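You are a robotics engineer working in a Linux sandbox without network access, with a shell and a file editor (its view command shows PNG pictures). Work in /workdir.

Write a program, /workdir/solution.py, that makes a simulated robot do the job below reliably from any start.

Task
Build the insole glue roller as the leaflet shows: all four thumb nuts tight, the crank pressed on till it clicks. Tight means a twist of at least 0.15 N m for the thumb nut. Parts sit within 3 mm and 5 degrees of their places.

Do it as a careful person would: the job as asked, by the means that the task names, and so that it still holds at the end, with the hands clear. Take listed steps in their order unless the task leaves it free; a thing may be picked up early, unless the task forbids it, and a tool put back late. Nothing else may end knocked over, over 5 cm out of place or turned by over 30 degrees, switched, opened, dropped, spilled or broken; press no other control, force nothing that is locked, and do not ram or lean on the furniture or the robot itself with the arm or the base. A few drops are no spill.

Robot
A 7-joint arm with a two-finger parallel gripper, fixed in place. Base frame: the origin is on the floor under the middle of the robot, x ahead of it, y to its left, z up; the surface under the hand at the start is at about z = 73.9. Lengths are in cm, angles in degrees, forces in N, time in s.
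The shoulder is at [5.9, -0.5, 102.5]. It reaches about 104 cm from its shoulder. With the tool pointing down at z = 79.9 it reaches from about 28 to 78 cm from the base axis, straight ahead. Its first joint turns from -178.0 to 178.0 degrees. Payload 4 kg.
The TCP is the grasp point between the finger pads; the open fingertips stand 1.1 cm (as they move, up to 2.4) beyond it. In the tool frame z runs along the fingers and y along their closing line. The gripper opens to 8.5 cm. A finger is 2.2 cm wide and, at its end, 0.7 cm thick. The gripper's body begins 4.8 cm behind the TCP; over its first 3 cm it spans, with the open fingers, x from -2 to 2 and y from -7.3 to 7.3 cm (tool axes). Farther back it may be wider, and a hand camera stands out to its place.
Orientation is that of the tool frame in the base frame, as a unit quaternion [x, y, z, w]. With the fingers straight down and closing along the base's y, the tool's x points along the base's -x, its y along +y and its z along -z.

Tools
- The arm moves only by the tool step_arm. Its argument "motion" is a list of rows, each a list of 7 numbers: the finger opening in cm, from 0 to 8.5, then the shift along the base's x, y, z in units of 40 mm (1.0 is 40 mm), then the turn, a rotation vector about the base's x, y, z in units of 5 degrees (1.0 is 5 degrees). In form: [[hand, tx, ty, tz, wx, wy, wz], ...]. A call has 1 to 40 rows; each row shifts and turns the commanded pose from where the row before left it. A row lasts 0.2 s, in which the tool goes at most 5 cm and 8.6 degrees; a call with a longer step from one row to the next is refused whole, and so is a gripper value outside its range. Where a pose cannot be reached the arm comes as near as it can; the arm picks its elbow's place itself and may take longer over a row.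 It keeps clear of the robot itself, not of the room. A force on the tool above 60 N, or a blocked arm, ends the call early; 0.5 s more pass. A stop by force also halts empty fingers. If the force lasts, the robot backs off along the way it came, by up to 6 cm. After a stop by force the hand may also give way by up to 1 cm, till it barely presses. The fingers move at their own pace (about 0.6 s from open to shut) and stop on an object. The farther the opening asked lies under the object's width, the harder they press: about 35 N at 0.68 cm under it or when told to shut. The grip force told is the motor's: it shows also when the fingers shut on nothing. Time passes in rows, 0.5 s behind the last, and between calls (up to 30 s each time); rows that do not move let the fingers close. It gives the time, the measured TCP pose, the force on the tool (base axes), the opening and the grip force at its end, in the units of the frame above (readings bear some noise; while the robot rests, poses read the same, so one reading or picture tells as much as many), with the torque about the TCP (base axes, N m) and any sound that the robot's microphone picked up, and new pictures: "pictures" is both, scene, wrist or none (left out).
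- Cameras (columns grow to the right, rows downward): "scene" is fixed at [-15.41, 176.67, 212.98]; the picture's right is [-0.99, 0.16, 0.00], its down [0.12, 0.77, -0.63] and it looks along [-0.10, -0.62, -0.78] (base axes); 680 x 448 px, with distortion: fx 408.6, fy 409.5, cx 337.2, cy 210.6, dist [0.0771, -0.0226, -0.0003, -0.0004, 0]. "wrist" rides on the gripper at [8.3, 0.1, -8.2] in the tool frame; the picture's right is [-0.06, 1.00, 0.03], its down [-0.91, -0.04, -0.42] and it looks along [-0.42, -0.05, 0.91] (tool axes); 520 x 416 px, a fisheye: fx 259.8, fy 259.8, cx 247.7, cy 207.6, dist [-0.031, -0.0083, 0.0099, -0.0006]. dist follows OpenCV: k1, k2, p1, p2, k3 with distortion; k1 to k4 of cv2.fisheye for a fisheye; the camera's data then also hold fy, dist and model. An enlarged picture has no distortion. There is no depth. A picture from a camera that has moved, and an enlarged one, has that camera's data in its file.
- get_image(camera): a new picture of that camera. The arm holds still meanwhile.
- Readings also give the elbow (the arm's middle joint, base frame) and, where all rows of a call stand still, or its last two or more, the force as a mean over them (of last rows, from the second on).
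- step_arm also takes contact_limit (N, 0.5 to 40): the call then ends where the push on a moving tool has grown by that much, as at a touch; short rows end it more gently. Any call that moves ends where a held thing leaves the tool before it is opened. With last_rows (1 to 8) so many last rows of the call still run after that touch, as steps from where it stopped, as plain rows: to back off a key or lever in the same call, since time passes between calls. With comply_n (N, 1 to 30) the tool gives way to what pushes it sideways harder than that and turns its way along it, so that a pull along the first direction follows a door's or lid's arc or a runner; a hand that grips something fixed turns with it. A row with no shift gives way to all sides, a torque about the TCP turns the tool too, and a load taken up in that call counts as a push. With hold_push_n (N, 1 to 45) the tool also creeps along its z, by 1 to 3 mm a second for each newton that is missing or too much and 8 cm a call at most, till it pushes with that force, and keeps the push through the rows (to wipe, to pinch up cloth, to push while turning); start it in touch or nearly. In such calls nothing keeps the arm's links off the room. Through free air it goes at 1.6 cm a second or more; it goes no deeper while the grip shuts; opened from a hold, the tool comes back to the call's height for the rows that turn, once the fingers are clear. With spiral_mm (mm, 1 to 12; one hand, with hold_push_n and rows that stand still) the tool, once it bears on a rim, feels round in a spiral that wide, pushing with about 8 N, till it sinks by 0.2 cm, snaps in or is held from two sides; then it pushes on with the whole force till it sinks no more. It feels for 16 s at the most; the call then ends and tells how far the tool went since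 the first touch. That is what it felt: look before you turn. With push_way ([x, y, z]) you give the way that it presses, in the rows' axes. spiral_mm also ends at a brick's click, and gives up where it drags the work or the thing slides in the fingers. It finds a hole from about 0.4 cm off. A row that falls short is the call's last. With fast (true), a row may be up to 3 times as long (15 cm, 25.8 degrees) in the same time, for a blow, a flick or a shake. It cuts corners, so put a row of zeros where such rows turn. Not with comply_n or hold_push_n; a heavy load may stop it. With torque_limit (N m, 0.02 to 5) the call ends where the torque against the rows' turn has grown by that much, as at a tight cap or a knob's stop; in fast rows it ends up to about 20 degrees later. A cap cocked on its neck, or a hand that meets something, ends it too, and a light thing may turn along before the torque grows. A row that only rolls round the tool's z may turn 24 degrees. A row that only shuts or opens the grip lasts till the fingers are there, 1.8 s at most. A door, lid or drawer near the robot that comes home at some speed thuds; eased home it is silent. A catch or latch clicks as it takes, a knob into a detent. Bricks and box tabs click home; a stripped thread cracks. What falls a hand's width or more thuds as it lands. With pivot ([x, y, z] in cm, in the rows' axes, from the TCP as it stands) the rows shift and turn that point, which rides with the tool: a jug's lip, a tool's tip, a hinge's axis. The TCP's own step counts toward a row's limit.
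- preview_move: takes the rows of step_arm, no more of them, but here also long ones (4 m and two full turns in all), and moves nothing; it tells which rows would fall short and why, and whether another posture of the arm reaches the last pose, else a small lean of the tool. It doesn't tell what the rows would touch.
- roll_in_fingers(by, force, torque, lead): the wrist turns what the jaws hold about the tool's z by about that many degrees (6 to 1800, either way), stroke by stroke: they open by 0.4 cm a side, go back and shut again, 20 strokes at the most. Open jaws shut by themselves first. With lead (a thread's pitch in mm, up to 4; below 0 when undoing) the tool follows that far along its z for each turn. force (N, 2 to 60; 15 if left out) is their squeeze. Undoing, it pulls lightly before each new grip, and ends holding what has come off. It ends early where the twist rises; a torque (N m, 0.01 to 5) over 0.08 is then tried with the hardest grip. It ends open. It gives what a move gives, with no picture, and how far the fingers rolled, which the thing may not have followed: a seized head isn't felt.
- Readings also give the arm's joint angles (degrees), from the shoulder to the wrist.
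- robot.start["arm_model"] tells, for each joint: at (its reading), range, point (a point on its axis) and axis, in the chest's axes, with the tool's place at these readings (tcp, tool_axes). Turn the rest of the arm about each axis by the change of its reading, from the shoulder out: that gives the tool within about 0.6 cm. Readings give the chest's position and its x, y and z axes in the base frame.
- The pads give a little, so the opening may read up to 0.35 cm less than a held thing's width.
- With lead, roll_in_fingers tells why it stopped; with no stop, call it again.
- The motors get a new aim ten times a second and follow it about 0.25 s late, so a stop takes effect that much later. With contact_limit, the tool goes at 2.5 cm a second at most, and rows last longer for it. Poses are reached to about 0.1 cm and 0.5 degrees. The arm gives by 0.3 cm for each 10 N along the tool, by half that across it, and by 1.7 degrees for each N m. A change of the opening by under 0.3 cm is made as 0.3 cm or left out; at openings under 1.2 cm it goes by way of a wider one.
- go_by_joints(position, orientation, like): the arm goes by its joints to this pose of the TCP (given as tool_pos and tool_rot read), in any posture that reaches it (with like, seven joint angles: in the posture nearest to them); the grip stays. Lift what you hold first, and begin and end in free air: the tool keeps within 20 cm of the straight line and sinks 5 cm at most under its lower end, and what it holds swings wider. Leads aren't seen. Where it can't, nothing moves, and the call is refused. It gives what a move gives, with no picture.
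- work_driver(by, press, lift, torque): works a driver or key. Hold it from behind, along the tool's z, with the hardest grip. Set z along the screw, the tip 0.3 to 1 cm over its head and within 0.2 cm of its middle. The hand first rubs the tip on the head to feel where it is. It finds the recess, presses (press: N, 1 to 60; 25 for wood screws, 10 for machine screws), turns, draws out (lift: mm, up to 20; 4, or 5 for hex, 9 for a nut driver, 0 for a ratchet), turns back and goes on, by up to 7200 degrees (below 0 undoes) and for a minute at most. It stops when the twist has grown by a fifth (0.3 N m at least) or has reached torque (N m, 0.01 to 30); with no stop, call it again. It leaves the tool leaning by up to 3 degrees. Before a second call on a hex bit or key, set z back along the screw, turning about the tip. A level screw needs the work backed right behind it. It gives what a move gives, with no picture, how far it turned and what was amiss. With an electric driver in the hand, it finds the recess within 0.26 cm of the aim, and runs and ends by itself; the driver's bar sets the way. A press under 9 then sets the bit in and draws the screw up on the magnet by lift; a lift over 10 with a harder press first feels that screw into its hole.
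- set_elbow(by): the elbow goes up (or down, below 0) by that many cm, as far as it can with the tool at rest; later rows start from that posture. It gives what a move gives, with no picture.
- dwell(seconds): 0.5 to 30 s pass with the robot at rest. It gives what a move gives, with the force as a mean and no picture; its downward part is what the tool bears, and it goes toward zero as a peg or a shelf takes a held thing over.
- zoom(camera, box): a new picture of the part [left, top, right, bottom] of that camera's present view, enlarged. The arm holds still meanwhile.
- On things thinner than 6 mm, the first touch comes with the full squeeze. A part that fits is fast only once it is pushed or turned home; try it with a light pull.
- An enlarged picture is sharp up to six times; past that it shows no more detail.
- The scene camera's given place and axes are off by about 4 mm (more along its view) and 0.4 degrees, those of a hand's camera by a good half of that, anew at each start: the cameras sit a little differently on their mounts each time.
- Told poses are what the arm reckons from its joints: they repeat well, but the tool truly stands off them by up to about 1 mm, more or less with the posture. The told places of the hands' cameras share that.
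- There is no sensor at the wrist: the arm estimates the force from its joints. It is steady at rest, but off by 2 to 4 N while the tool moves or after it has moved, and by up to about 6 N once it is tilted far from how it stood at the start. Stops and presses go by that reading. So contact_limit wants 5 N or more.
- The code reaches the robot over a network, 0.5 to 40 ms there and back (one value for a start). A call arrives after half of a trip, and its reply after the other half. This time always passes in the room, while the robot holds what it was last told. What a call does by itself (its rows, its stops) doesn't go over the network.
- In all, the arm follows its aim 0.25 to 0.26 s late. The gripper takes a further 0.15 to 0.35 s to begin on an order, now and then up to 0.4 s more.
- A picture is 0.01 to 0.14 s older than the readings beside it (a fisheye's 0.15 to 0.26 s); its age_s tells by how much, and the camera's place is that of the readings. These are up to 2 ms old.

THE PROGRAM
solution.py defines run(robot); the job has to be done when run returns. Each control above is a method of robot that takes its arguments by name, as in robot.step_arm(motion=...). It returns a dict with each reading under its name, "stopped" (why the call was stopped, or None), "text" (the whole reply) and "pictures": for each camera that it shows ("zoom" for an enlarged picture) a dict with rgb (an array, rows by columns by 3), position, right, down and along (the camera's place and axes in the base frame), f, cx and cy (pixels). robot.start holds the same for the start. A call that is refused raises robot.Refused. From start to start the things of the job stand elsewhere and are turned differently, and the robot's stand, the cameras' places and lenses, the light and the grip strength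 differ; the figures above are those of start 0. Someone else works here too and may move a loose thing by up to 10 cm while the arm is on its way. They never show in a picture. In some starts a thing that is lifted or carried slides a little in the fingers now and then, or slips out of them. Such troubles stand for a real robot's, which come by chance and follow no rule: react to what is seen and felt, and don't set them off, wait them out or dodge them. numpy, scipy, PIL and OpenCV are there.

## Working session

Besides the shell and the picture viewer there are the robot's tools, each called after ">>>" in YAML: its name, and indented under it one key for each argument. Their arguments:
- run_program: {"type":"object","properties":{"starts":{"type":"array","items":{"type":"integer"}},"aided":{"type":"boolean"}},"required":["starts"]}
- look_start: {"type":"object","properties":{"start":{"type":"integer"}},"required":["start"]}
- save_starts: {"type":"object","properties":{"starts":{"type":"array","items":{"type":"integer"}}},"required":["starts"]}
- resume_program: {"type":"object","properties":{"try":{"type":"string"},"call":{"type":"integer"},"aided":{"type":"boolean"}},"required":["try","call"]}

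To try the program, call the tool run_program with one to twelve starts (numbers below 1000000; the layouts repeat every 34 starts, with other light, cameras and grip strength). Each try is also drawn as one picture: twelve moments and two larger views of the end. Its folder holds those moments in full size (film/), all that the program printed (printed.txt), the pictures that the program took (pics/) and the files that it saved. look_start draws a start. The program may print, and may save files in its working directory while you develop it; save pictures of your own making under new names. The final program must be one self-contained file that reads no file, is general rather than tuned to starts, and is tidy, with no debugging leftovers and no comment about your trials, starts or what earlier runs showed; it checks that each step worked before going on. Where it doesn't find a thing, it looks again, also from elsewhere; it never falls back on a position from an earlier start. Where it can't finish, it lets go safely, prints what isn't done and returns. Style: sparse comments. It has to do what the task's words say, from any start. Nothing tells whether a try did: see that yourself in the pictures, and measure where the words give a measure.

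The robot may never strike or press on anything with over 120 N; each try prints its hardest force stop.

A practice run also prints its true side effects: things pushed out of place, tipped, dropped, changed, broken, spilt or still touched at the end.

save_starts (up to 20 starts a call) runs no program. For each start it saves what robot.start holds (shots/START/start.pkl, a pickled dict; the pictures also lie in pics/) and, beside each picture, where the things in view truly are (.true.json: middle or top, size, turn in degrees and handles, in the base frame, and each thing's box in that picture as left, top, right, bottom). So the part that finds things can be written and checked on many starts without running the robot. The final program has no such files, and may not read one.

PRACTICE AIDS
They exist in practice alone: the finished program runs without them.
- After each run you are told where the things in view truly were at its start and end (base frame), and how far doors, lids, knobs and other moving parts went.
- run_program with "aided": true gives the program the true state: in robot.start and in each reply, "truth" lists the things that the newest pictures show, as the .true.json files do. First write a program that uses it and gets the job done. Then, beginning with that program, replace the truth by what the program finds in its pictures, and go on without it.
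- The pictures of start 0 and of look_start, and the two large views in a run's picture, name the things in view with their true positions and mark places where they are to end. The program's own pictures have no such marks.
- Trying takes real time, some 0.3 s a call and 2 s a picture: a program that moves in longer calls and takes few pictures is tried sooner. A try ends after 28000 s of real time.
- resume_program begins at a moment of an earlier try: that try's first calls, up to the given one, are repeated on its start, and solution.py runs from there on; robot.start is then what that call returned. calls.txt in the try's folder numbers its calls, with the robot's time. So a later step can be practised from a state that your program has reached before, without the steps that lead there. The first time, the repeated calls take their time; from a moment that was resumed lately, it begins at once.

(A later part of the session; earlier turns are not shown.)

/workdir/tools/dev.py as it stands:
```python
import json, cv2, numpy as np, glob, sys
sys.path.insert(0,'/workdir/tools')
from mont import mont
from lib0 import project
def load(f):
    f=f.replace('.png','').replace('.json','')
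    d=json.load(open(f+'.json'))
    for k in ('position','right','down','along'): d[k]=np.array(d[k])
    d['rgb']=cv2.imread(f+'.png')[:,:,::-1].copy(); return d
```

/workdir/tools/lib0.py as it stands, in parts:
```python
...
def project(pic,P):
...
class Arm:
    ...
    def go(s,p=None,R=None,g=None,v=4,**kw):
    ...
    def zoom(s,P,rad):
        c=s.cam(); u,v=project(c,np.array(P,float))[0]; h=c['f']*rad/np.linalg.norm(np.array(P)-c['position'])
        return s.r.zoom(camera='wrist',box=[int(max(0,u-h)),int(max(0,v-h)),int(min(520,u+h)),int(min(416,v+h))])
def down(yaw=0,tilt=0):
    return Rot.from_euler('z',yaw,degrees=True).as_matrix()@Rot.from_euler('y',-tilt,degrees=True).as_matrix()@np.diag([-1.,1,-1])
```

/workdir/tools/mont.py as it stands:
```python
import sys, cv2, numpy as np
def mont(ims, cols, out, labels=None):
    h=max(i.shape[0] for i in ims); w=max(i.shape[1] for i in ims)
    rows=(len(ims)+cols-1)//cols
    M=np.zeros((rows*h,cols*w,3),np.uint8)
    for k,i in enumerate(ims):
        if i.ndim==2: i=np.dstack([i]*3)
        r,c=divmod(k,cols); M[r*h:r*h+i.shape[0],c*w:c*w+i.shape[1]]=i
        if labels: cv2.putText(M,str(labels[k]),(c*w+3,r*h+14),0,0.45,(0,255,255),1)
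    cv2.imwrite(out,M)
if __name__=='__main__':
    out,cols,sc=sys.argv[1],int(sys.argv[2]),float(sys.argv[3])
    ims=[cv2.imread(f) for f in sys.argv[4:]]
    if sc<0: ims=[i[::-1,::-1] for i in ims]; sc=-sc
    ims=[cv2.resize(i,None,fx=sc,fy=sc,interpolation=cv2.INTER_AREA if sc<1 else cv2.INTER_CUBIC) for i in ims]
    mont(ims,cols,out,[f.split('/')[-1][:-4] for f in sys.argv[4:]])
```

View /workdir/tmp/a.png

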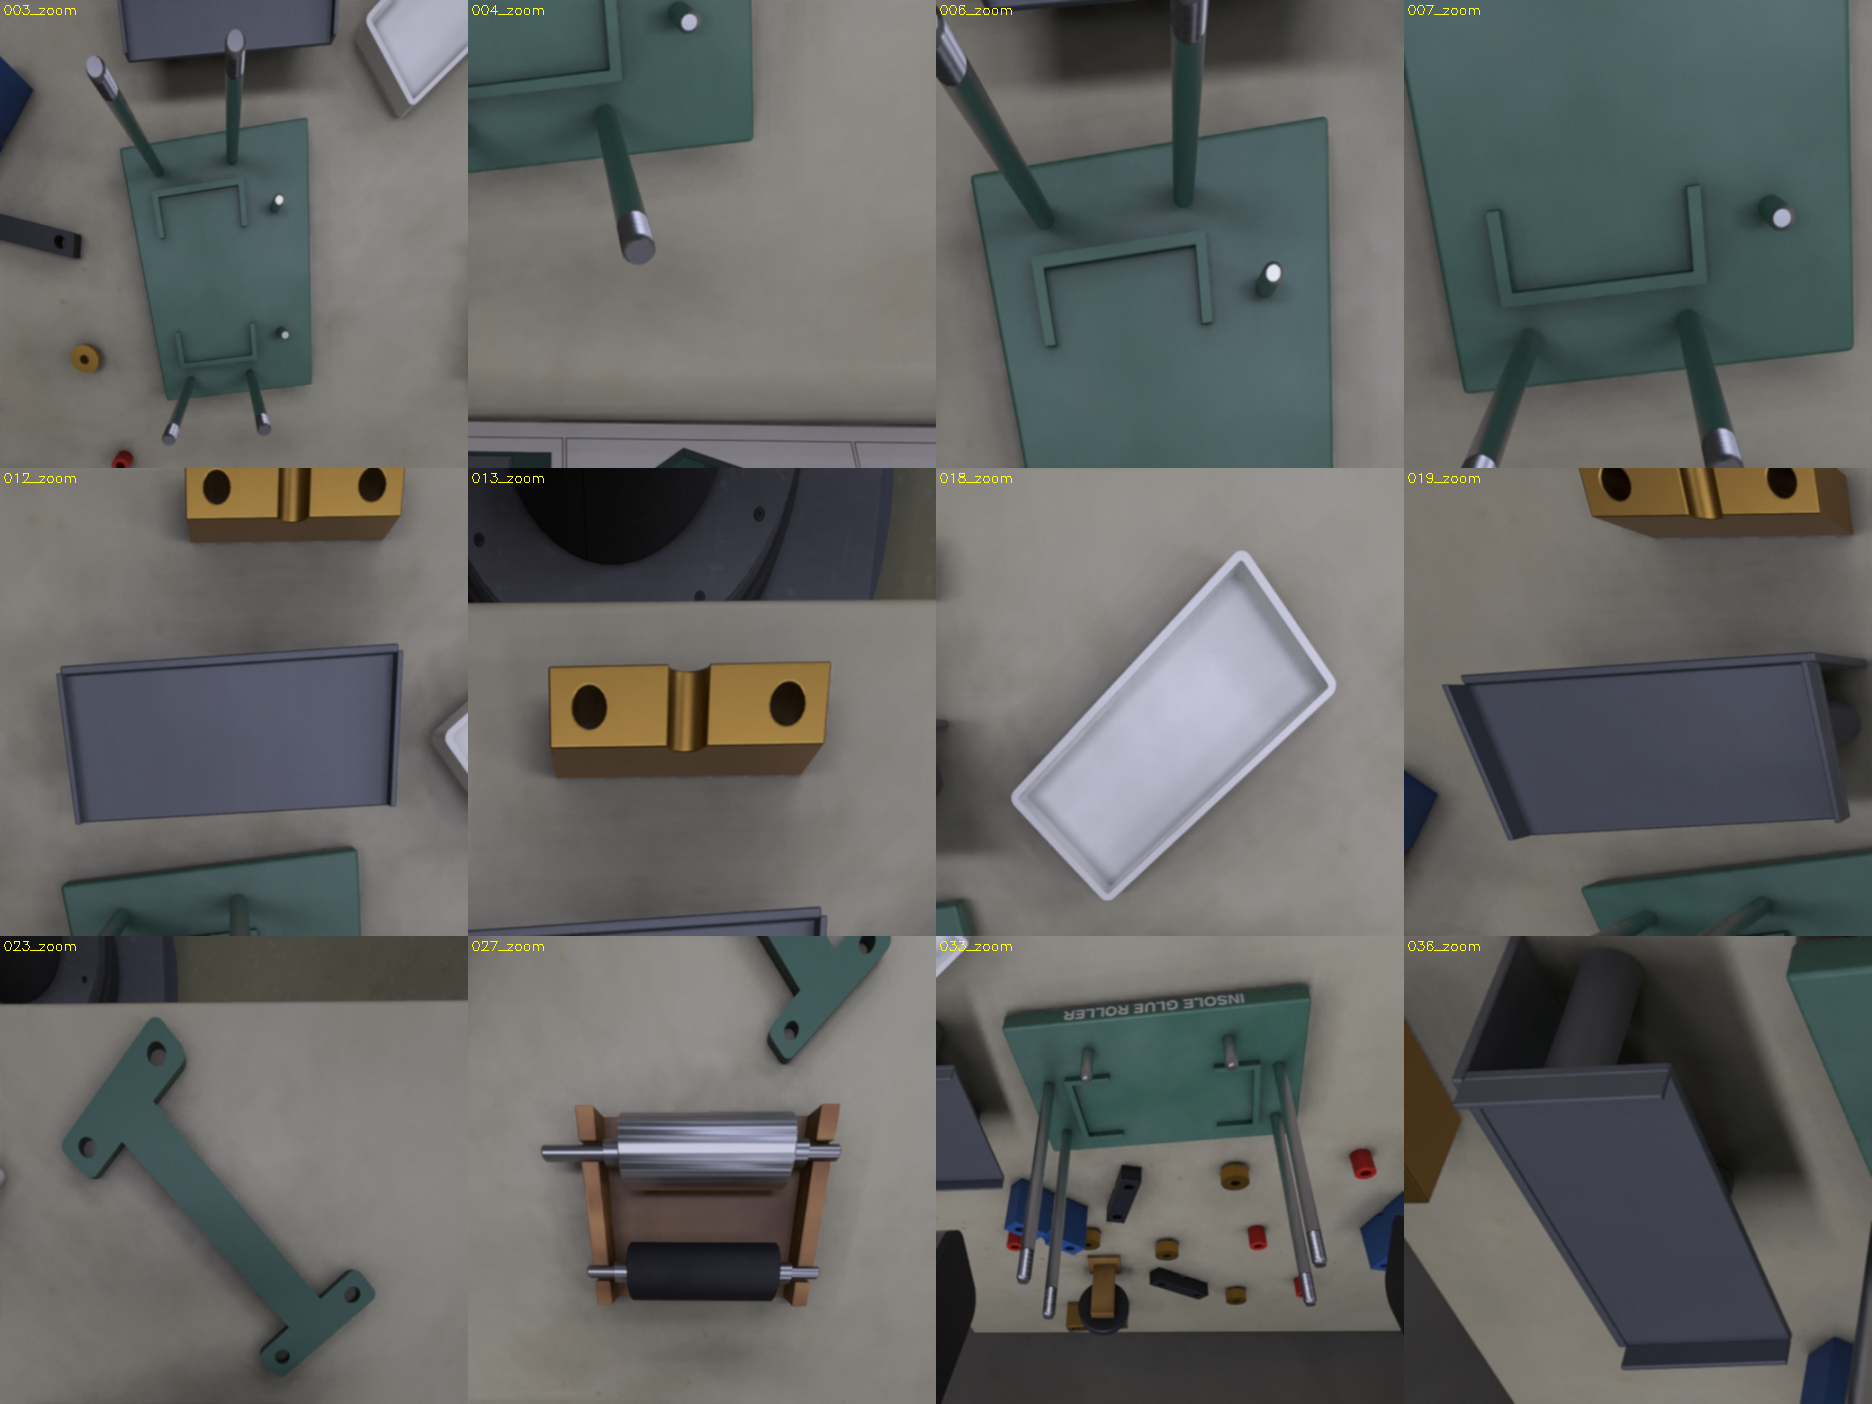

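View /workdir/tmp/b.png

```text
The path /workdir/tmp/b.png does not exist. Please provide a valid path.
```

```bash
cd /workdir; F=(x $(ls runs/006_start0/pics/*zoom.png)); ls runs/006_start0/pics/*wrist.png; L=""; for i in 16 22 23 24 25 26 27 29 31 32 33; do L="$L ${F[$i]}"; done; python3 tools/mont.py tmp/b.png 4 0.9 $L $(ls runs/006_start0/pics/*wrist.png | tail -2 | head -1)
```

```text
runs/006_start0/pics/000_wrist.png
runs/006_start0/pics/065_wrist.png
runs/006_start0/pics/066_wrist.png
runs/006_start0/pics/067_wrist.png
runs/006_start0/pics/069_wrist.png
runs/006_start0/pics/070_wrist.png
```

View /workdir/tmp/b.png

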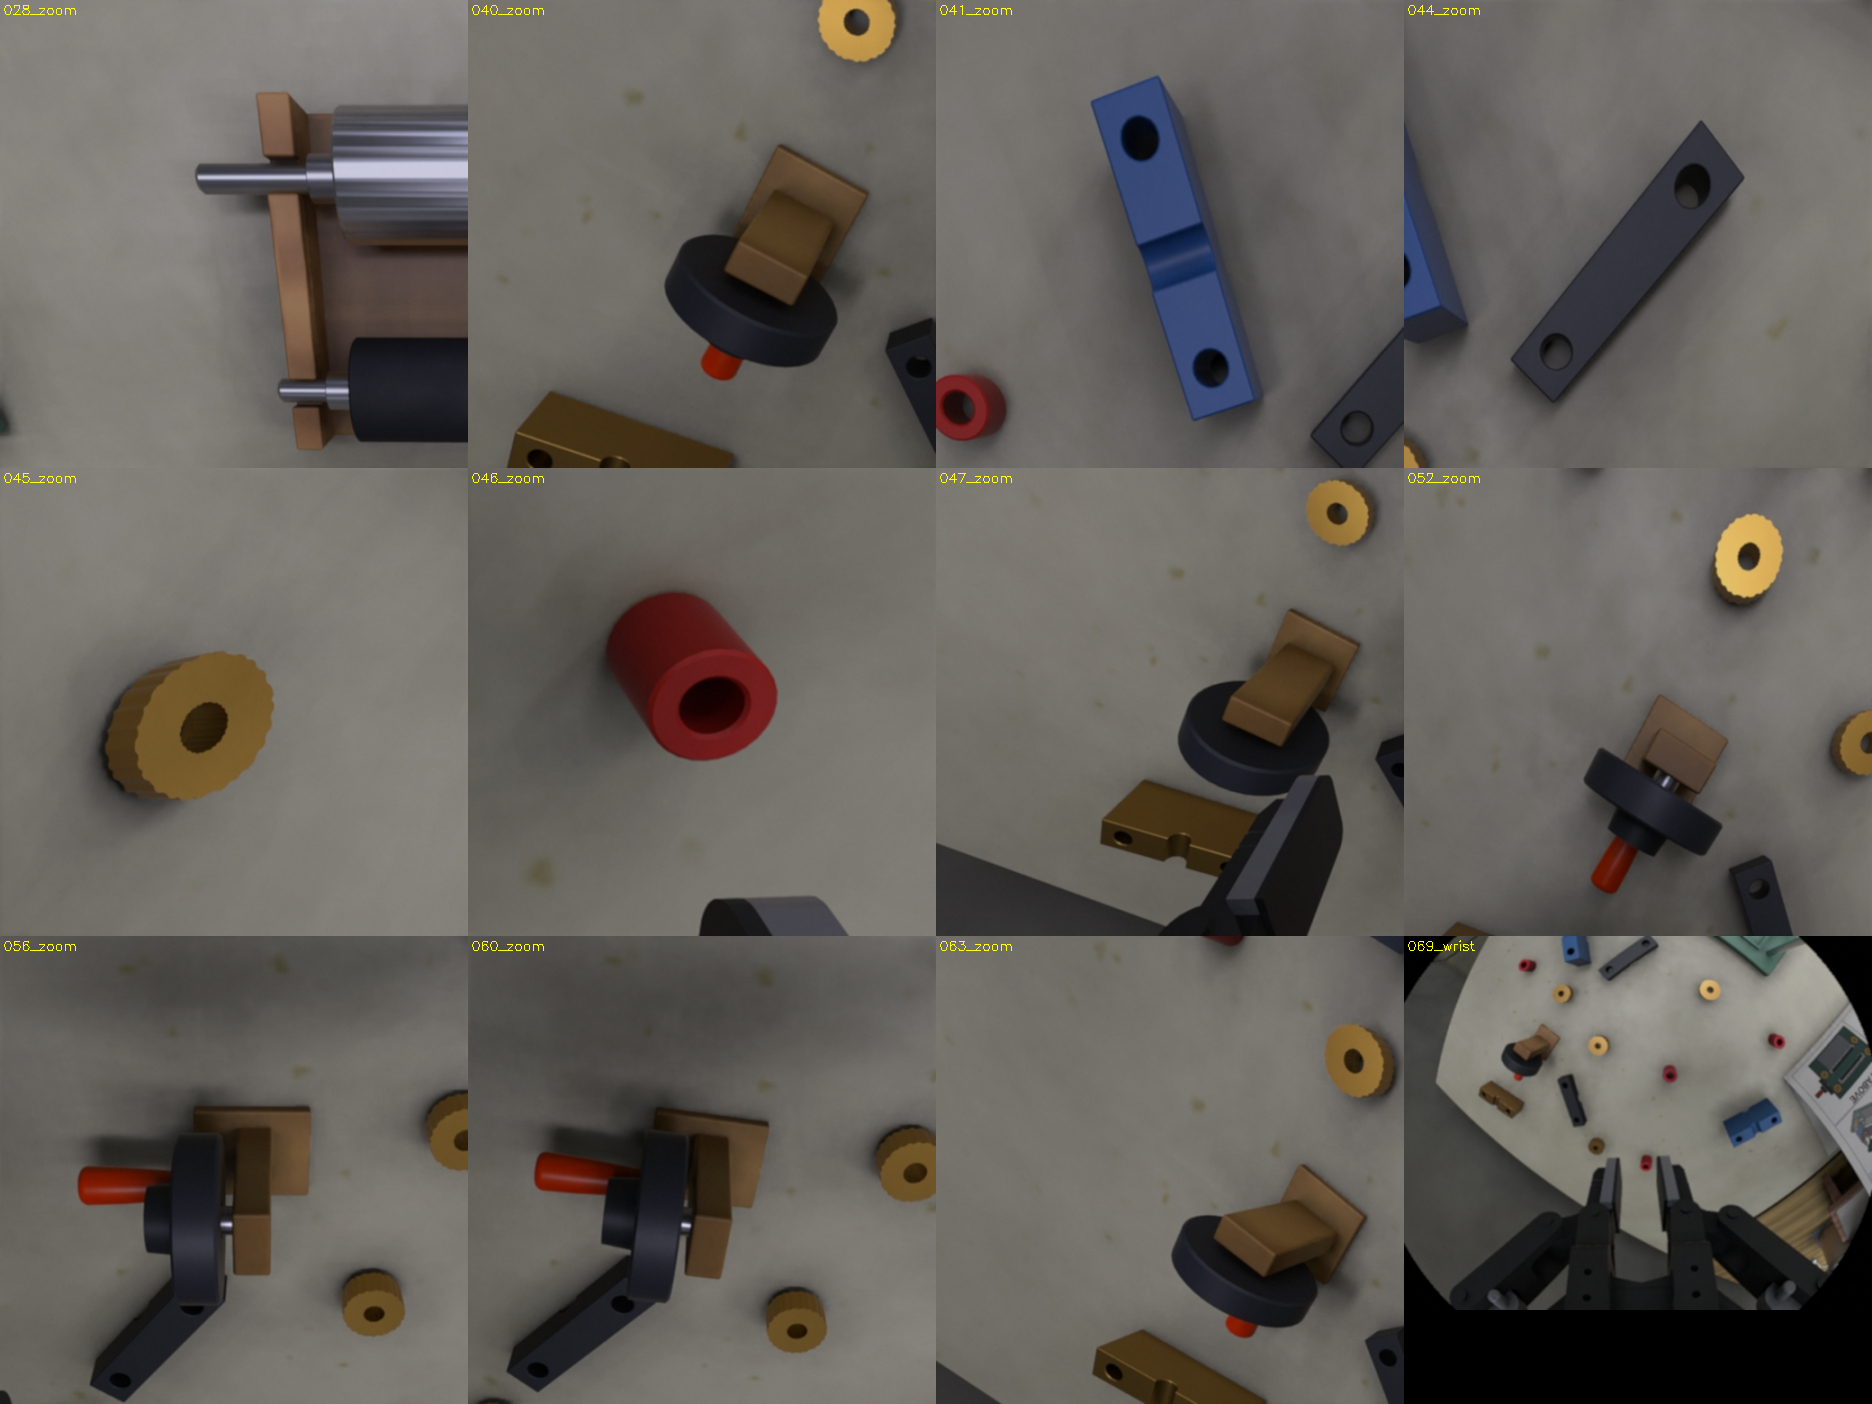

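```bash
cd /workdir; python3 - <<'E'
import sys; sys.path.insert(0,'tools')
from dev import *
ims=[];ims2=[]
for i in range(36):
    p=load(f'shots/{i}/pics/000_scene'); t=json.load(open(f'shots/{i}/pics/000_scene.true.json'))['things'][0]
    u,v=project(p,np.array(t['centre']))[0]
    A=np.array([[1.4,0,165-1.4*u],[0,1.4,135-1.4*v]])
    ims.append(cv2.warpAffine(p['rgb'][:,:,::-1],A,(330,240),flags=cv2.INTER_CUBIC))
    ims2.append(cv2.resize(cv2.imread(f'shots/{i}/pics/000_wrist.png'),(325,260),interpolation=cv2.INTER_AREA))
mont(ims,6,'tmp/a.png',list(range(36)));mont(ims2,6,'tmp/b.png',list(range(36)))
E
```

```text
(no output)
```

View /workdir/tmp/a.png

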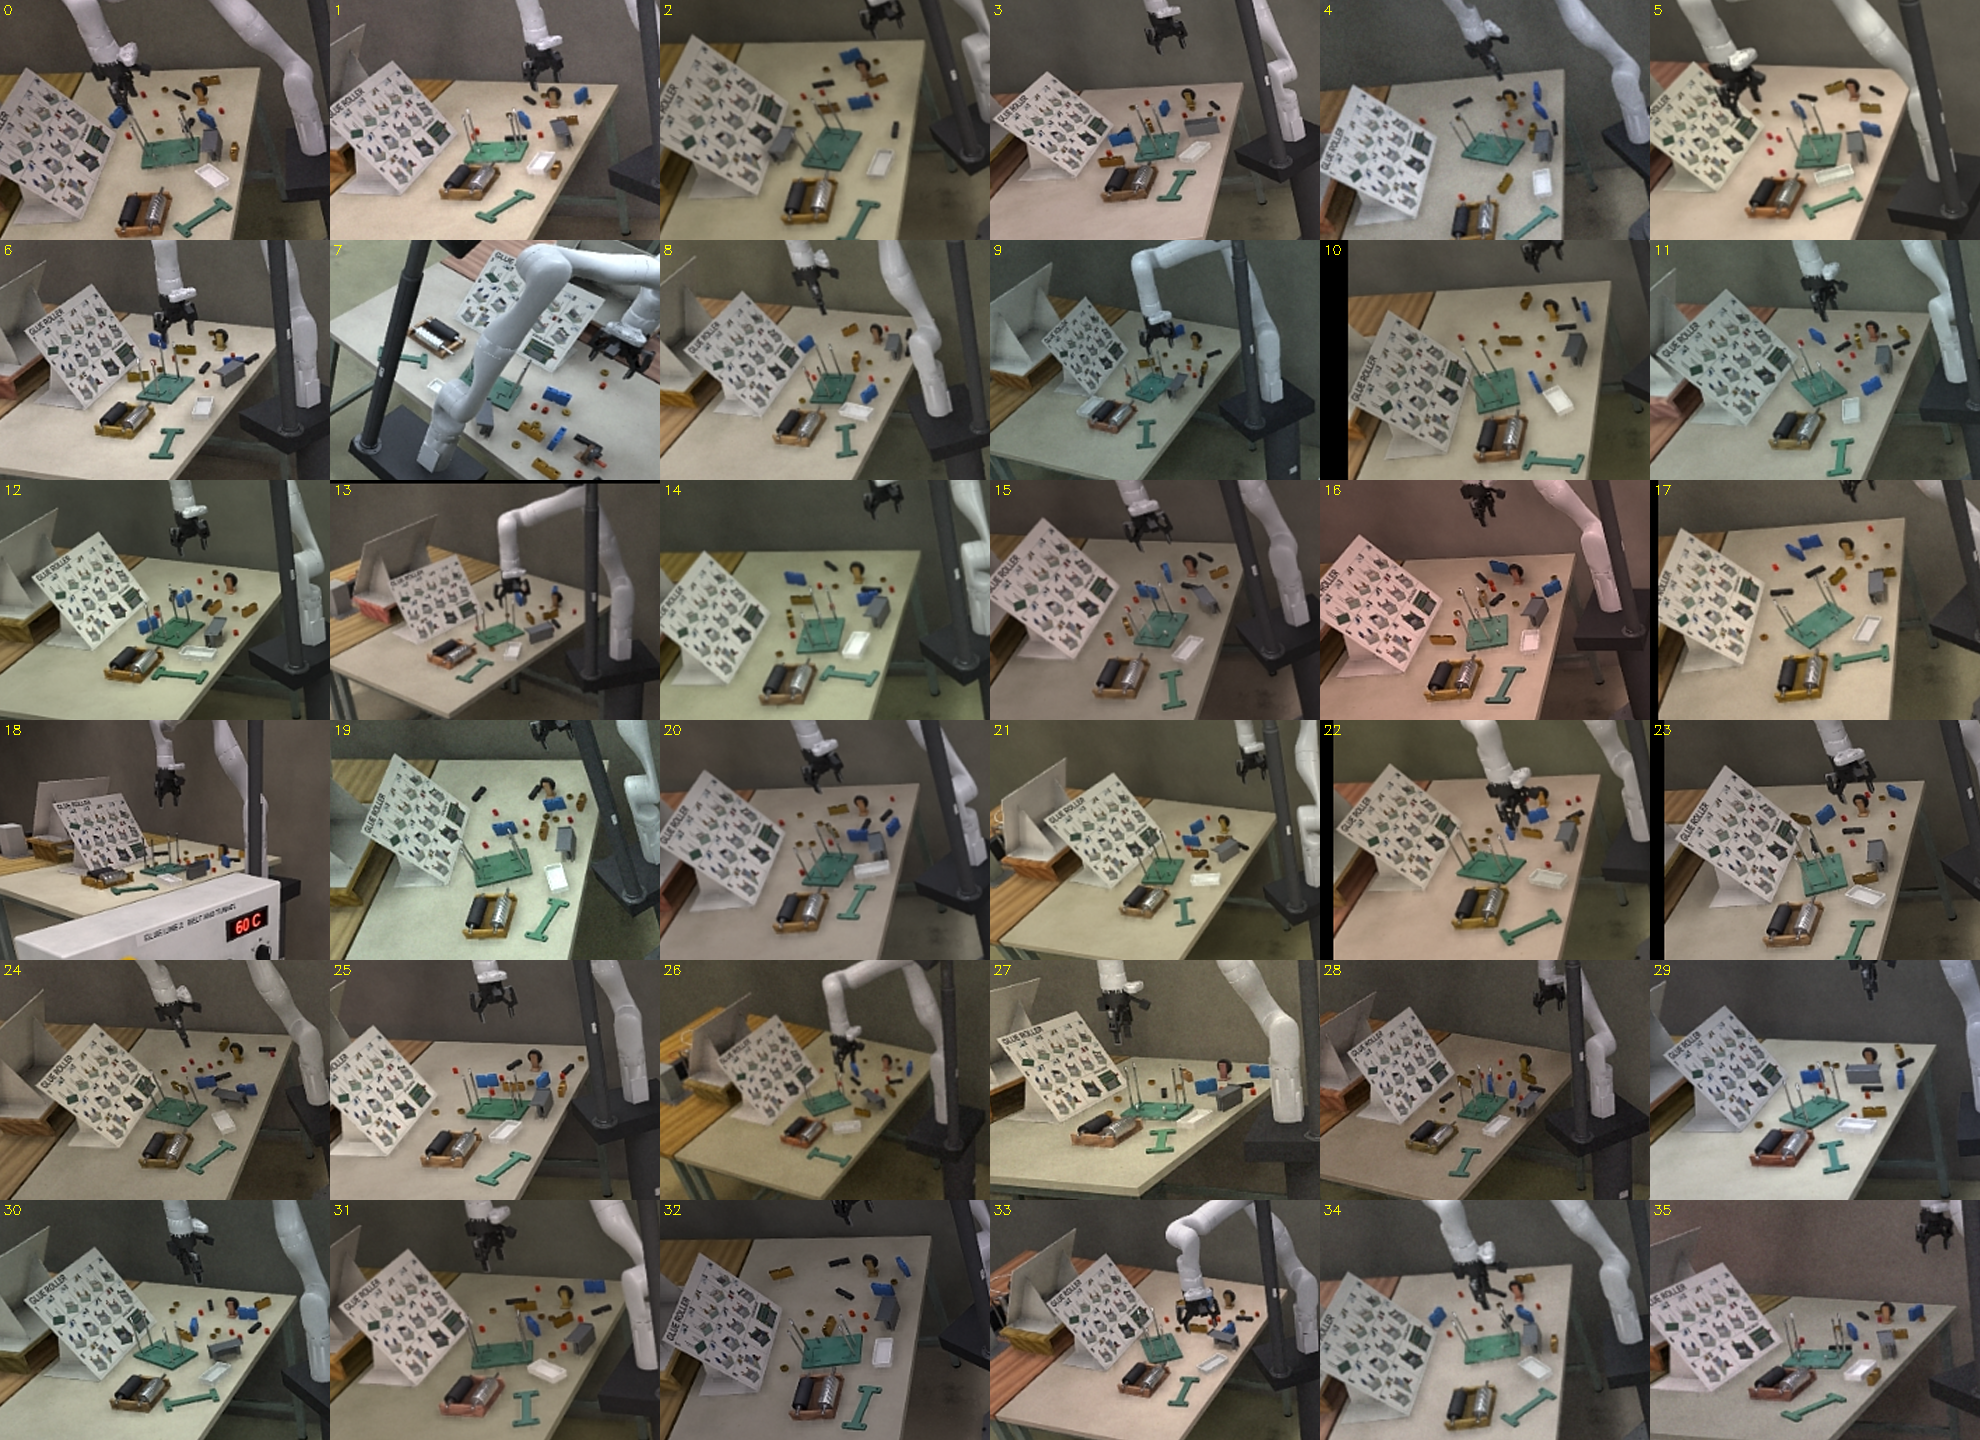

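View /workdir/tmp/b.png

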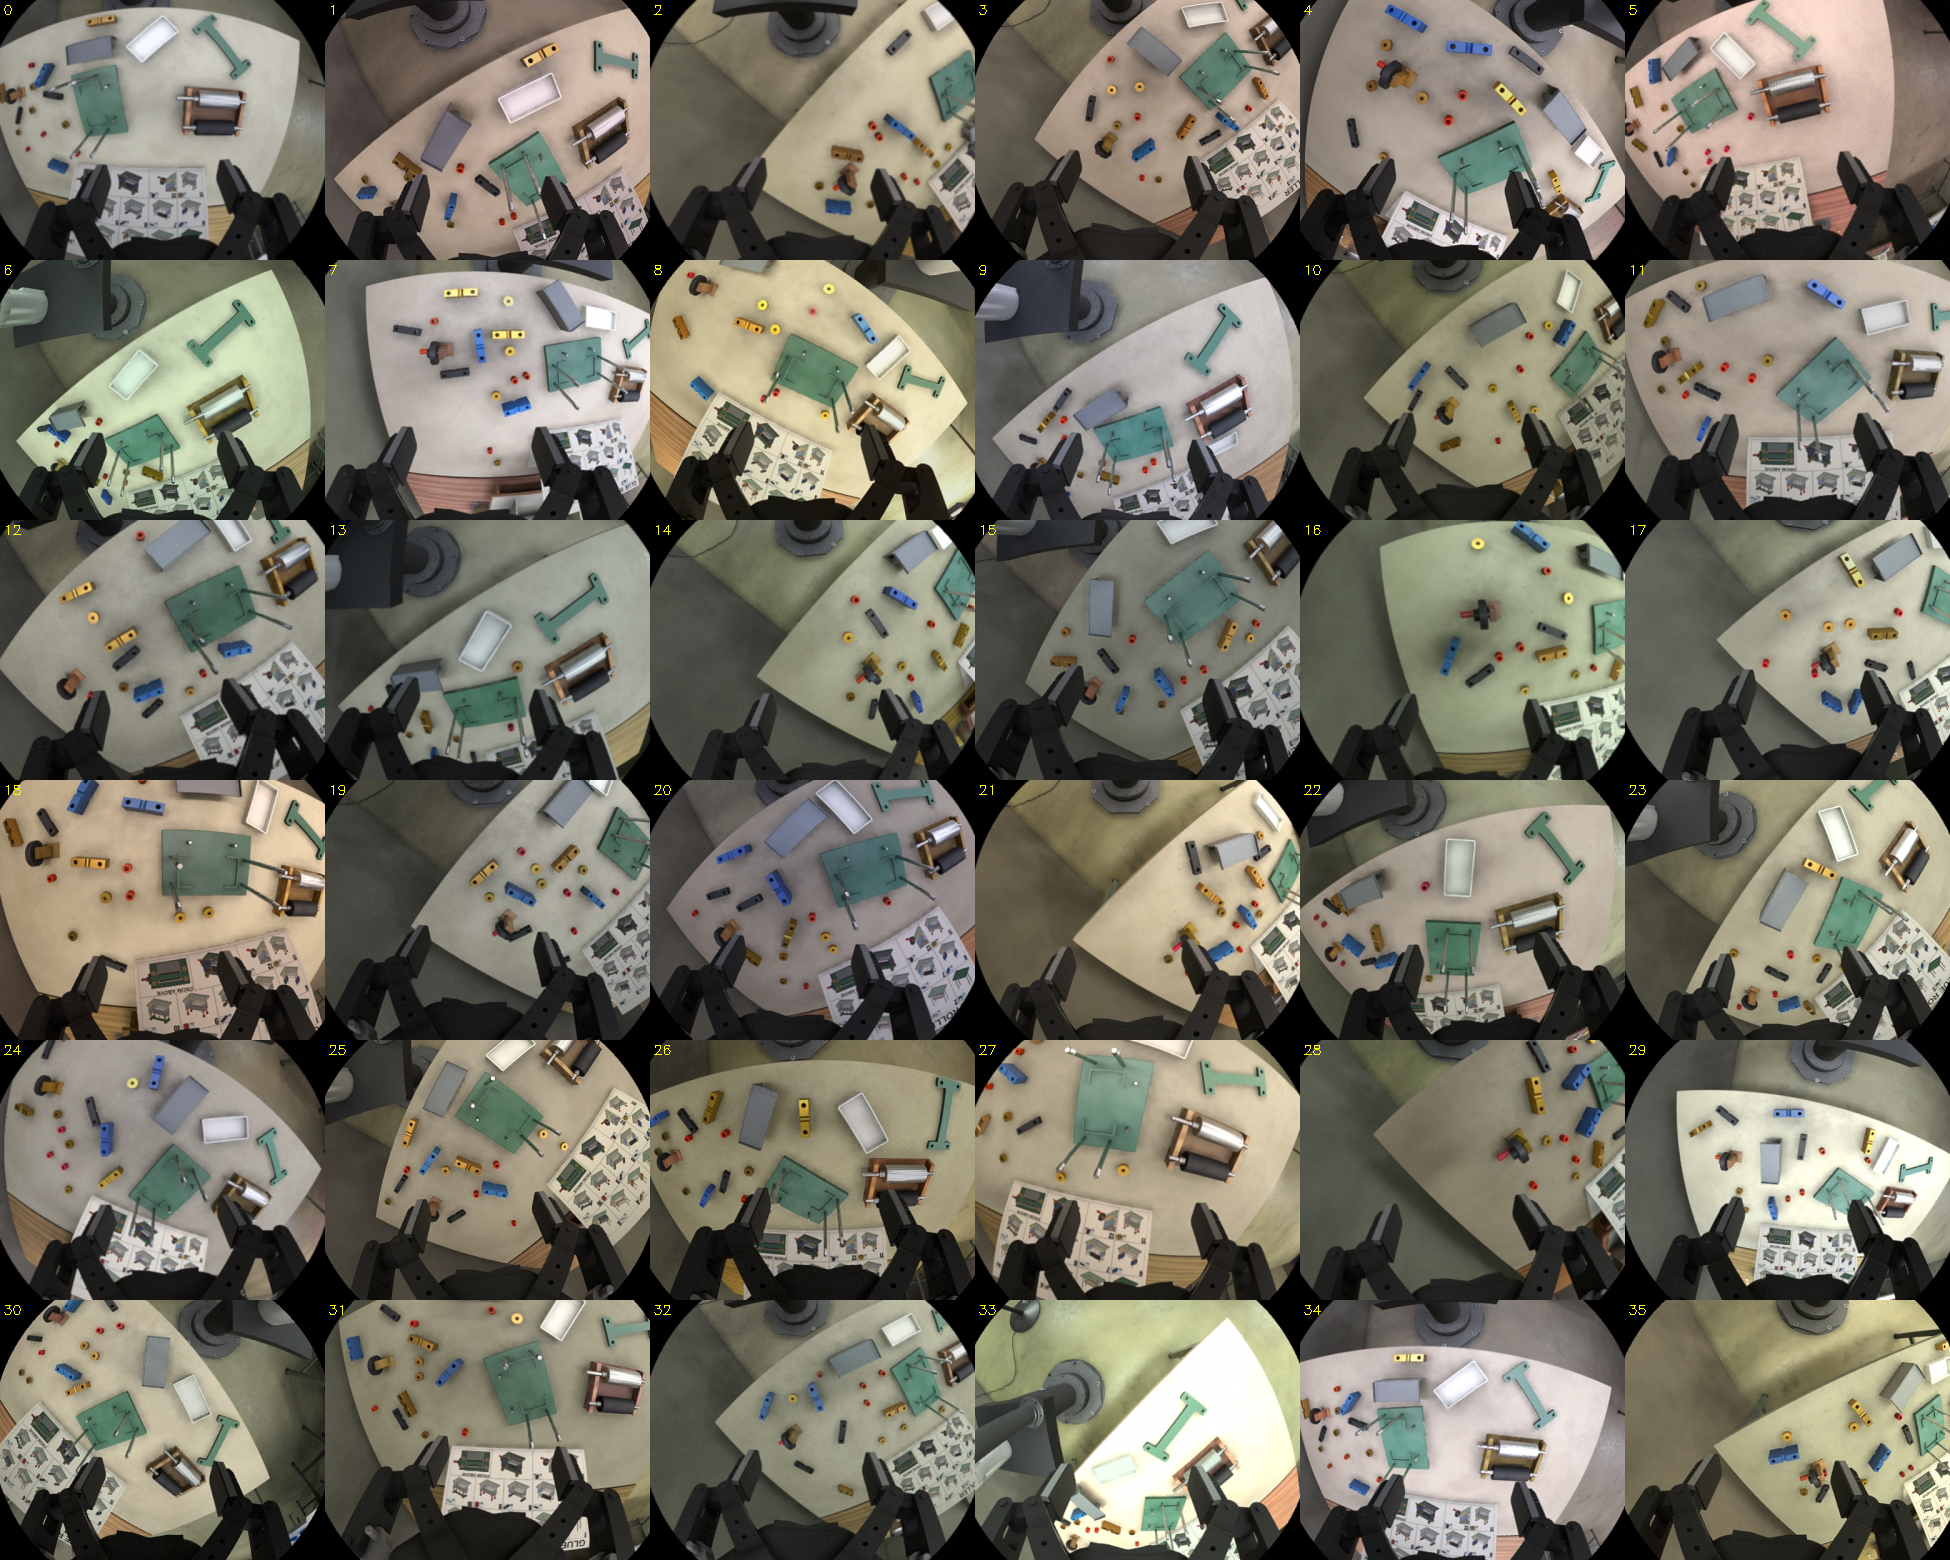

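```bash
cd /workdir
python3 - <<'E'
import pickle,numpy as np
from scipy.spatial.transform import Rotation as Rot
L=[]
for i in range(37):
    s=pickle.load(open(f'shots/{i}/start.pkl','rb')); w=s['pictures']['wrist']; R=Rot.from_quat(s['tool_rot']).as_matrix()
    L.append(np.r_[R.T@(w['position']-s['tool_pos']),R.T@w['along'],R.T@w['right'],w['f'],w['cx'],w['cy'],s['joint angles']])
L=np.array(L); np.set_printoptions(precision=2,suppress=True,linewidth=200)
print(L.min(0));print(L.mean(0));print(L.max(0))
E
cat > solution.py <<'E'
import sys; sys.path.insert(0,'/workdir/tools')
from lib0 import *
def run(robot):
    a=Arm(robot)
    sc=robot.start['pictures']['scene']
    P=np.array([50,45,125.]); d=sc['position']-P; d/=np.linalg.norm(d)
    h=np.cross([0,0,1],d); h/=np.linalg.norm(h); u=np.cross(d,h)
    def J(p,R,**k):
        r=robot.go_by_joints(position=list(map(float,p)),orientation=list(map(float,Rot.from_matrix(R).as_quat())),**k); a.last=r; a.p=np.array(p,float); a.R=R; return r
    def shot():
        a.last=robot.dwell(seconds=1)
        u_,v=project(sc,a.p+a.R@[2,0,-7])[0]; robot.zoom(camera='scene',box=[int(u_-57),int(max(0,v-38)),int(u_+57),int(max(0,v-38)+76)])
        print('POSE',a.last['tool_pos'],a.last['tool_rot'],a.last['opening'])
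    P=np.array([45,45,105.]); d=sc['position']-P; d/=np.linalg.norm(d)
    h=np.cross([0,0,1],d); h/=np.linalg.norm(h); u=np.cross(d,h)
    for z,y in ((-u,d),(-u,h),(-u,-h),(d,h)):
        try:
            J(P,np.c_[np.cross(y,z),y,z])
            for g in (8.5,2): a.go(g=g); shot()
        except robot.Refused as e: print(e)
    r=J([55,15,100],down(-90),like=[15,20,0,90,0,70,0]); print(r['joint angles'],r['tool_pos'],r['time_s'])
    for p,yaw in (([55,15,99],-90),([55,-20,100],-90),([75,-20,100],-90),([35,0,100],-180),([35,0,100],-270),([50,15,100],-200),([50,15,100],-90)):
        r=a.go(p,down(yaw)); print(p,yaw,r['joint angles'],r['tool_pos'],r['time_s'])
    print(robot.preview_move(motion=[[2,8,0,-5,0,0,0]]))
    r=a.go([50,15,79],g=0); print(r['force'])
    r=a.go([50,15,75],v=0.2,contact_limit=5); print(r)
    r=robot.dwell(seconds=1); print(r['force'],r['tool_pos'])
    r=a.go([50,15,90]); print(r['force'],r['tool_pos'])
E
```

```text
[   7.24   -0.71   -8.6    -0.5    -0.07    0.86   -0.11    0.99   -0.09  245.9   246.7   195.5   -47.7    13.1   -64.8    65.7   -21.3    64.3  -159.8 ]
[  7.87  -0.04  -8.26  -0.43  -0.     0.9    0.01   1.     0.01 263.42 260.57 207.51   8.92  23.3  -12.04  85.08   4.52  77.25  42.26]
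[  8.41   0.52  -7.94  -0.35   0.07   0.94   0.1    1.     0.1  281.2  272.3  220.5   92.8   35.1   46.8  104.    29.4   89.2  157.  ]
```

>>> run_program:
  starts: [0]

```text
start 0: the program ran to its end; ended at 69 s after 35 calls; force stops 0; side effects: none; picture: runs/007_start0/film.png
truly, at the start (base frame, cm): glue roller base middle [56.6, -3.3, 81.7], turned -176.0 degrees; glue trough middle [40.8, 12.4, 75.0], turned -51.0 degrees; bottom bearing middle [34.2, 0.0, 75.5], turned 177.0 degrees; bottom bearing middle [46.5, -46.6, 75.5], turned 95.0 degrees; ribbed roller middle [56.7, 27.4, 76.9], turned 176.0 degrees; feed plate middle [42.0, -2.6, 76.9], turned -90.0 degrees; middle bearing middle [77.7, -25.2, 76.1], turned -19.0 degrees; middle bearing middle [45.4, -19.9, 76.1], turned 43.0 degrees; rubber roller middle [64.5, 28.0, 76.9], turned -4.0 degrees; bearing cover middle [57.0, -39.4, 74.7], turned -131.0 degrees; bearing cover middle [52.3, -19.0, 74.7], turned -16.0 degrees; buffer sleeve middle [65.1, -27.8, 74.9], turned 56.0 degrees; buffer sleeve middle [72.8, -14.9, 74.9], turned 66.0 degrees; buffer sleeve middle [40.8, -26.3, 74.9], turned -174.0 degrees; buffer sleeve middle [71.5, -40.9, 74.9], turned 152.0 degrees; top bridge middle [42.5, 31.1, 74.4], turned -139.0 degrees
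truly, at the end (base frame, cm): glue roller base middle [56.6, -3.3, 81.7], turned -176.0 degrees; glue trough middle [48.6, 11.2, 75.0], turned -50.0 degrees; bottom bearing middle [34.2, 0.0, 75.5], turned 177.0 degrees; bottom bearing middle [46.5, -46.6, 75.5], turned 95.0 degrees; ribbed roller middle [56.7, 27.4, 76.9], turned 176.0 degrees; feed plate middle [42.0, -2.6, 76.9], turned -90.0 degrees; middle bearing middle [77.7, -25.2, 76.1], turned -19.0 degrees; middle bearing middle [45.4, -19.9, 76.1], turned 43.0 degrees; rubber roller middle [64.5, 28.0, 76.9], turned -4.0 degrees; bearing cover middle [57.0, -39.4, 74.7], turned -131.0 degrees; bearing cover middle [52.3, -19.0, 74.7], turned -16.0 degrees; buffer sleeve middle [65.1, -27.8, 74.9], turned 56.0 degrees; buffer sleeve middle [40.8, -26.3, 74.9], turned -174.0 degrees; buffer sleeve middle [71.5, -40.9, 74.9], turned 152.0 degrees; top bridge middle [42.5, 31.1, 74.4], turned -139.0 degrees; thumb nut middle [62.2, -16.4, 74.6], turned 90.0 degrees
.0] [0.512, 0.799, 0.169, -0.266] 1.97
it found no way there; nothing moved
[-10.1, 39.0, -51.8, 73.9, 29.9, 80.9, 50.1] [55.02, 15.08, 99.92] 42.7
[55, 15, 99] -90 [-10.3, 39.3, -51.6, 75.2, 30.1, 79.4, 49.8] [54.98, 14.99, 98.95] 44.2
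[55, -20, 100] -90 [-48.5, 41.8, -53.4, 69.7, 32.2, 83.4, 89.1] [54.97, -20.02, 99.93] 46.5
[75, -20, 100] -90 [-17.8, 66.9, -41.5, 3.1, 40.8, 110.5, 105.5] [70.9, -19.92, 99.91] 48.7
[35, 0, 100] -180 [-46.3, -5.2, -41.8, 119.3, -3.7, 64.6, 5.9] [30.9, 0.1, 99.9] 52.3
[35, 0, 100] -270 [-60.5, -6.2, -53.7, 118.9, -5.6, 65.1, -80.5] [30.96, 0.12, 99.92] 55.2
[50, 15, 100] -200 [-20.0, 33.0, -65.9, 90.9, 30.9, 76.8, -70.1] [45.93, 15.04, 100.03] 58.3
[50, 15, 100] -90 [-24.2, 50.2, -92.4, 91.4, 50.5, 91.0, 21.6] [45.92, 15.12, 100.0] 62.4
{'stopped': None, 'text': 'every row is in reach', 'every row is in reach': '', 'pictures': {}}
[0.1, 0.9, 0.5]
stopped in row 6: the force on the tool changed by as much as was asked; the commanded pose now lies on the row's line, as far along as the tool got
{'stopped': "stopped in row 6: the force on the tool changed by as much as was asked; the commanded pose now lies on the row's line, as far along as the tool got", 'text': "time_s: 65.8\ntool_pos: [45.91, 15.13, 78.49]\ntool_rot: [0.707, 0.707, 0.002, 0.003]\nforce: [-0.4, 1.1, 1.0]\ntorque: [-0.12, -0.03, 0.03]\nopening: 0.0\ngripper_force: 27.9\njoint angles: [-20.3, 66.8, -75.5, 108.4, 71.7, 70.0, 8.1]\nelbow: [41.71, -14.29, 119.62]\njoints allow a turn about the tool's z of: [300.0, -170.0]\nchest position: [-0.01, 0.0, 102.49]\nchest axes: [[1.0, 0.0, 0.0], [0.0, 1.0, 0.0], [0.0, 0.0, 1.0]]\nstopped in row 6: the force on the tool changed by as much as was asked; the commanded pose now lies on the row's line, as far along as the tool got", 'time_s': 65.8, 'tool_pos': [45.91, 15.13, 78.49], 'tool_rot': [0.707, 0.707, 0.002, 0.003], 'force': [-0.4, 1.1, 1.0], 'torque': [-0.12, -0.03, 0.03], 'opening': 0.0, 'gripper_force': 27.9, 'joint angles': [-20.3, 66.8, -75.5, 108.4, 71.7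, 70.0, 8.1], 'elbow': [41.71, -14.29, 119.62], "joints allow a turn about the tool's z of": [300.0, -170.0], 'chest position': [-0.01, 0.0, 102.49], 'chest axes': [[1.0, 0.0, 0.0], [0.0, 1.0, 0.0], [0.0, 0.0, 1.0]], 'stopped in row 6': "the force on the tool changed by as much as was asked; the commanded pose now lies on the row's line, as far along as the tool got", 'pictures': {}}
[-0.7, 1.5, 0.9] [45.91, 15.13, 78.5]
[0.1, 0.5, 0.0] [50.03, 14.94, 89.97]
```

```bash
cd /workdir; head -c 700 runs/007_start0/printed.txt; cat runs/007_start0/calls.txt | tr '\n' ';'; python3 - <<'E'
import sys,re; sys.path.insert(0,'tools')
from dev import *
from scipy.spatial.transform import Rotation as Rot
poses=[eval(l[5:].replace('] ','],')) for l in open('runs/007_start0/printed.txt') if l.startswith('POSE')]
ims=[]
for k,(f,(p,q,g)) in enumerate(zip(sorted(glob.glob('runs/007_start0/pics/*zoom.png')),poses)):
    pic=load(f); R=Rot.from_quat(q).as_matrix(); S=25
    a,z=np.meshgrid(np.arange(-11,13,1/S),np.arange(-22,4,1/S))
    L=np.stack([a,0*a,z],-1) if k<2 else np.stack([0*a,a,z],-1)
    uv=project(pic,L.reshape(-1,3)@R.T+p).reshape(*a.shape,2).astype(np.float32)
    im=cv2.remap(pic['rgb'][:,:,::-1],uv[...,0],uv[...,1],cv2.INTER_CUBIC)
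    im=(255*(im/255)**0.55).astype(np.uint8)
    for i in range(-10,13,2):
        for j in range(-22,4,2):
            cv2.circle(im,((i+11)*S,(j+22)*S),2 if i==0 or j%10==0 else 1,(0,255,255),-1)
    ims.append(im)
mont(ims,3,'tmp/a.png')
E
```

```text
POSE [45.0, 45.01, 105.04] [-0.203, 0.927, 0.307, -0.066] 8.53
POSE [45.0, 45.01, 105.04] [-0.203, 0.927, 0.307, -0.066] 1.97
POSE [44.98, 45.01, 105.01] [0.799, -0.512, -0.266, -0.168] 8.53
POSE [44.98, 45.01, 105.01] [0.799, -0.512, -0.266, -0.168] 2.0
POSE [45.01, 45.0, 105.0] [0.512, 0.799, 0.169, -0.266] 8.53
POSE [45.02, 45.0, 105.0] [0.512, 0.799, 0.169, -0.266] 1.97
it found no way there; nothing moved
[-10.1, 39.0, -51.8, 73.9, 29.9, 80.9, 50.1] [55.02, 15.08, 99.92] 42.7
[55, 15, 99] -90 [-10.3, 39.3, -51.6, 75.2, 30.1, 79.4, 49.8] [54.98, 14.99, 98.95] 44.2
[55, -20, 100] -90 [-48.5, 41.8, -53.4, 69.7, 32.2, 83.4, 89.1] [54.97, -20.02, 99.93] 46.5
[75, -20, 100] -90 [-17.8, 66.9, 1 2.3 s go_by_joints;2 3.0 s step_arm;3 4.5 s dwell;4 4.6 s zoom;5 5.9 s step_arm;6 7.4 s dwell;7 7.4 s zoom;8 20.0 s go_by_joints;9 21.4 s step_arm;10 22.9 s dwell;11 22.9 s zoom;12 24.4 s step_arm;13 26.0 s dwell;14 26.0 s zoom;15 34.2 s go_by_joints;16 35.9 s step_arm;17 37.5 s dwell;18 37.5 s zoom;19 38.8 s step_arm;20 40.3 s dwell;21 40.3 s zoom;22 42.7 s go_by_joints;23 44.2 s step_arm;24 46.5 s step_arm;25 48.7 s step_arm;26 52.3 s step_arm;27 55.2 s step_arm;28 58.3 s step_arm;29 62.4 s step_arm;30 62.4 s preview_move;31 64.1 s step_arm;32 65.8 s step_arm;33 67.3 s dwell;34 68.6 s step_arm;
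```

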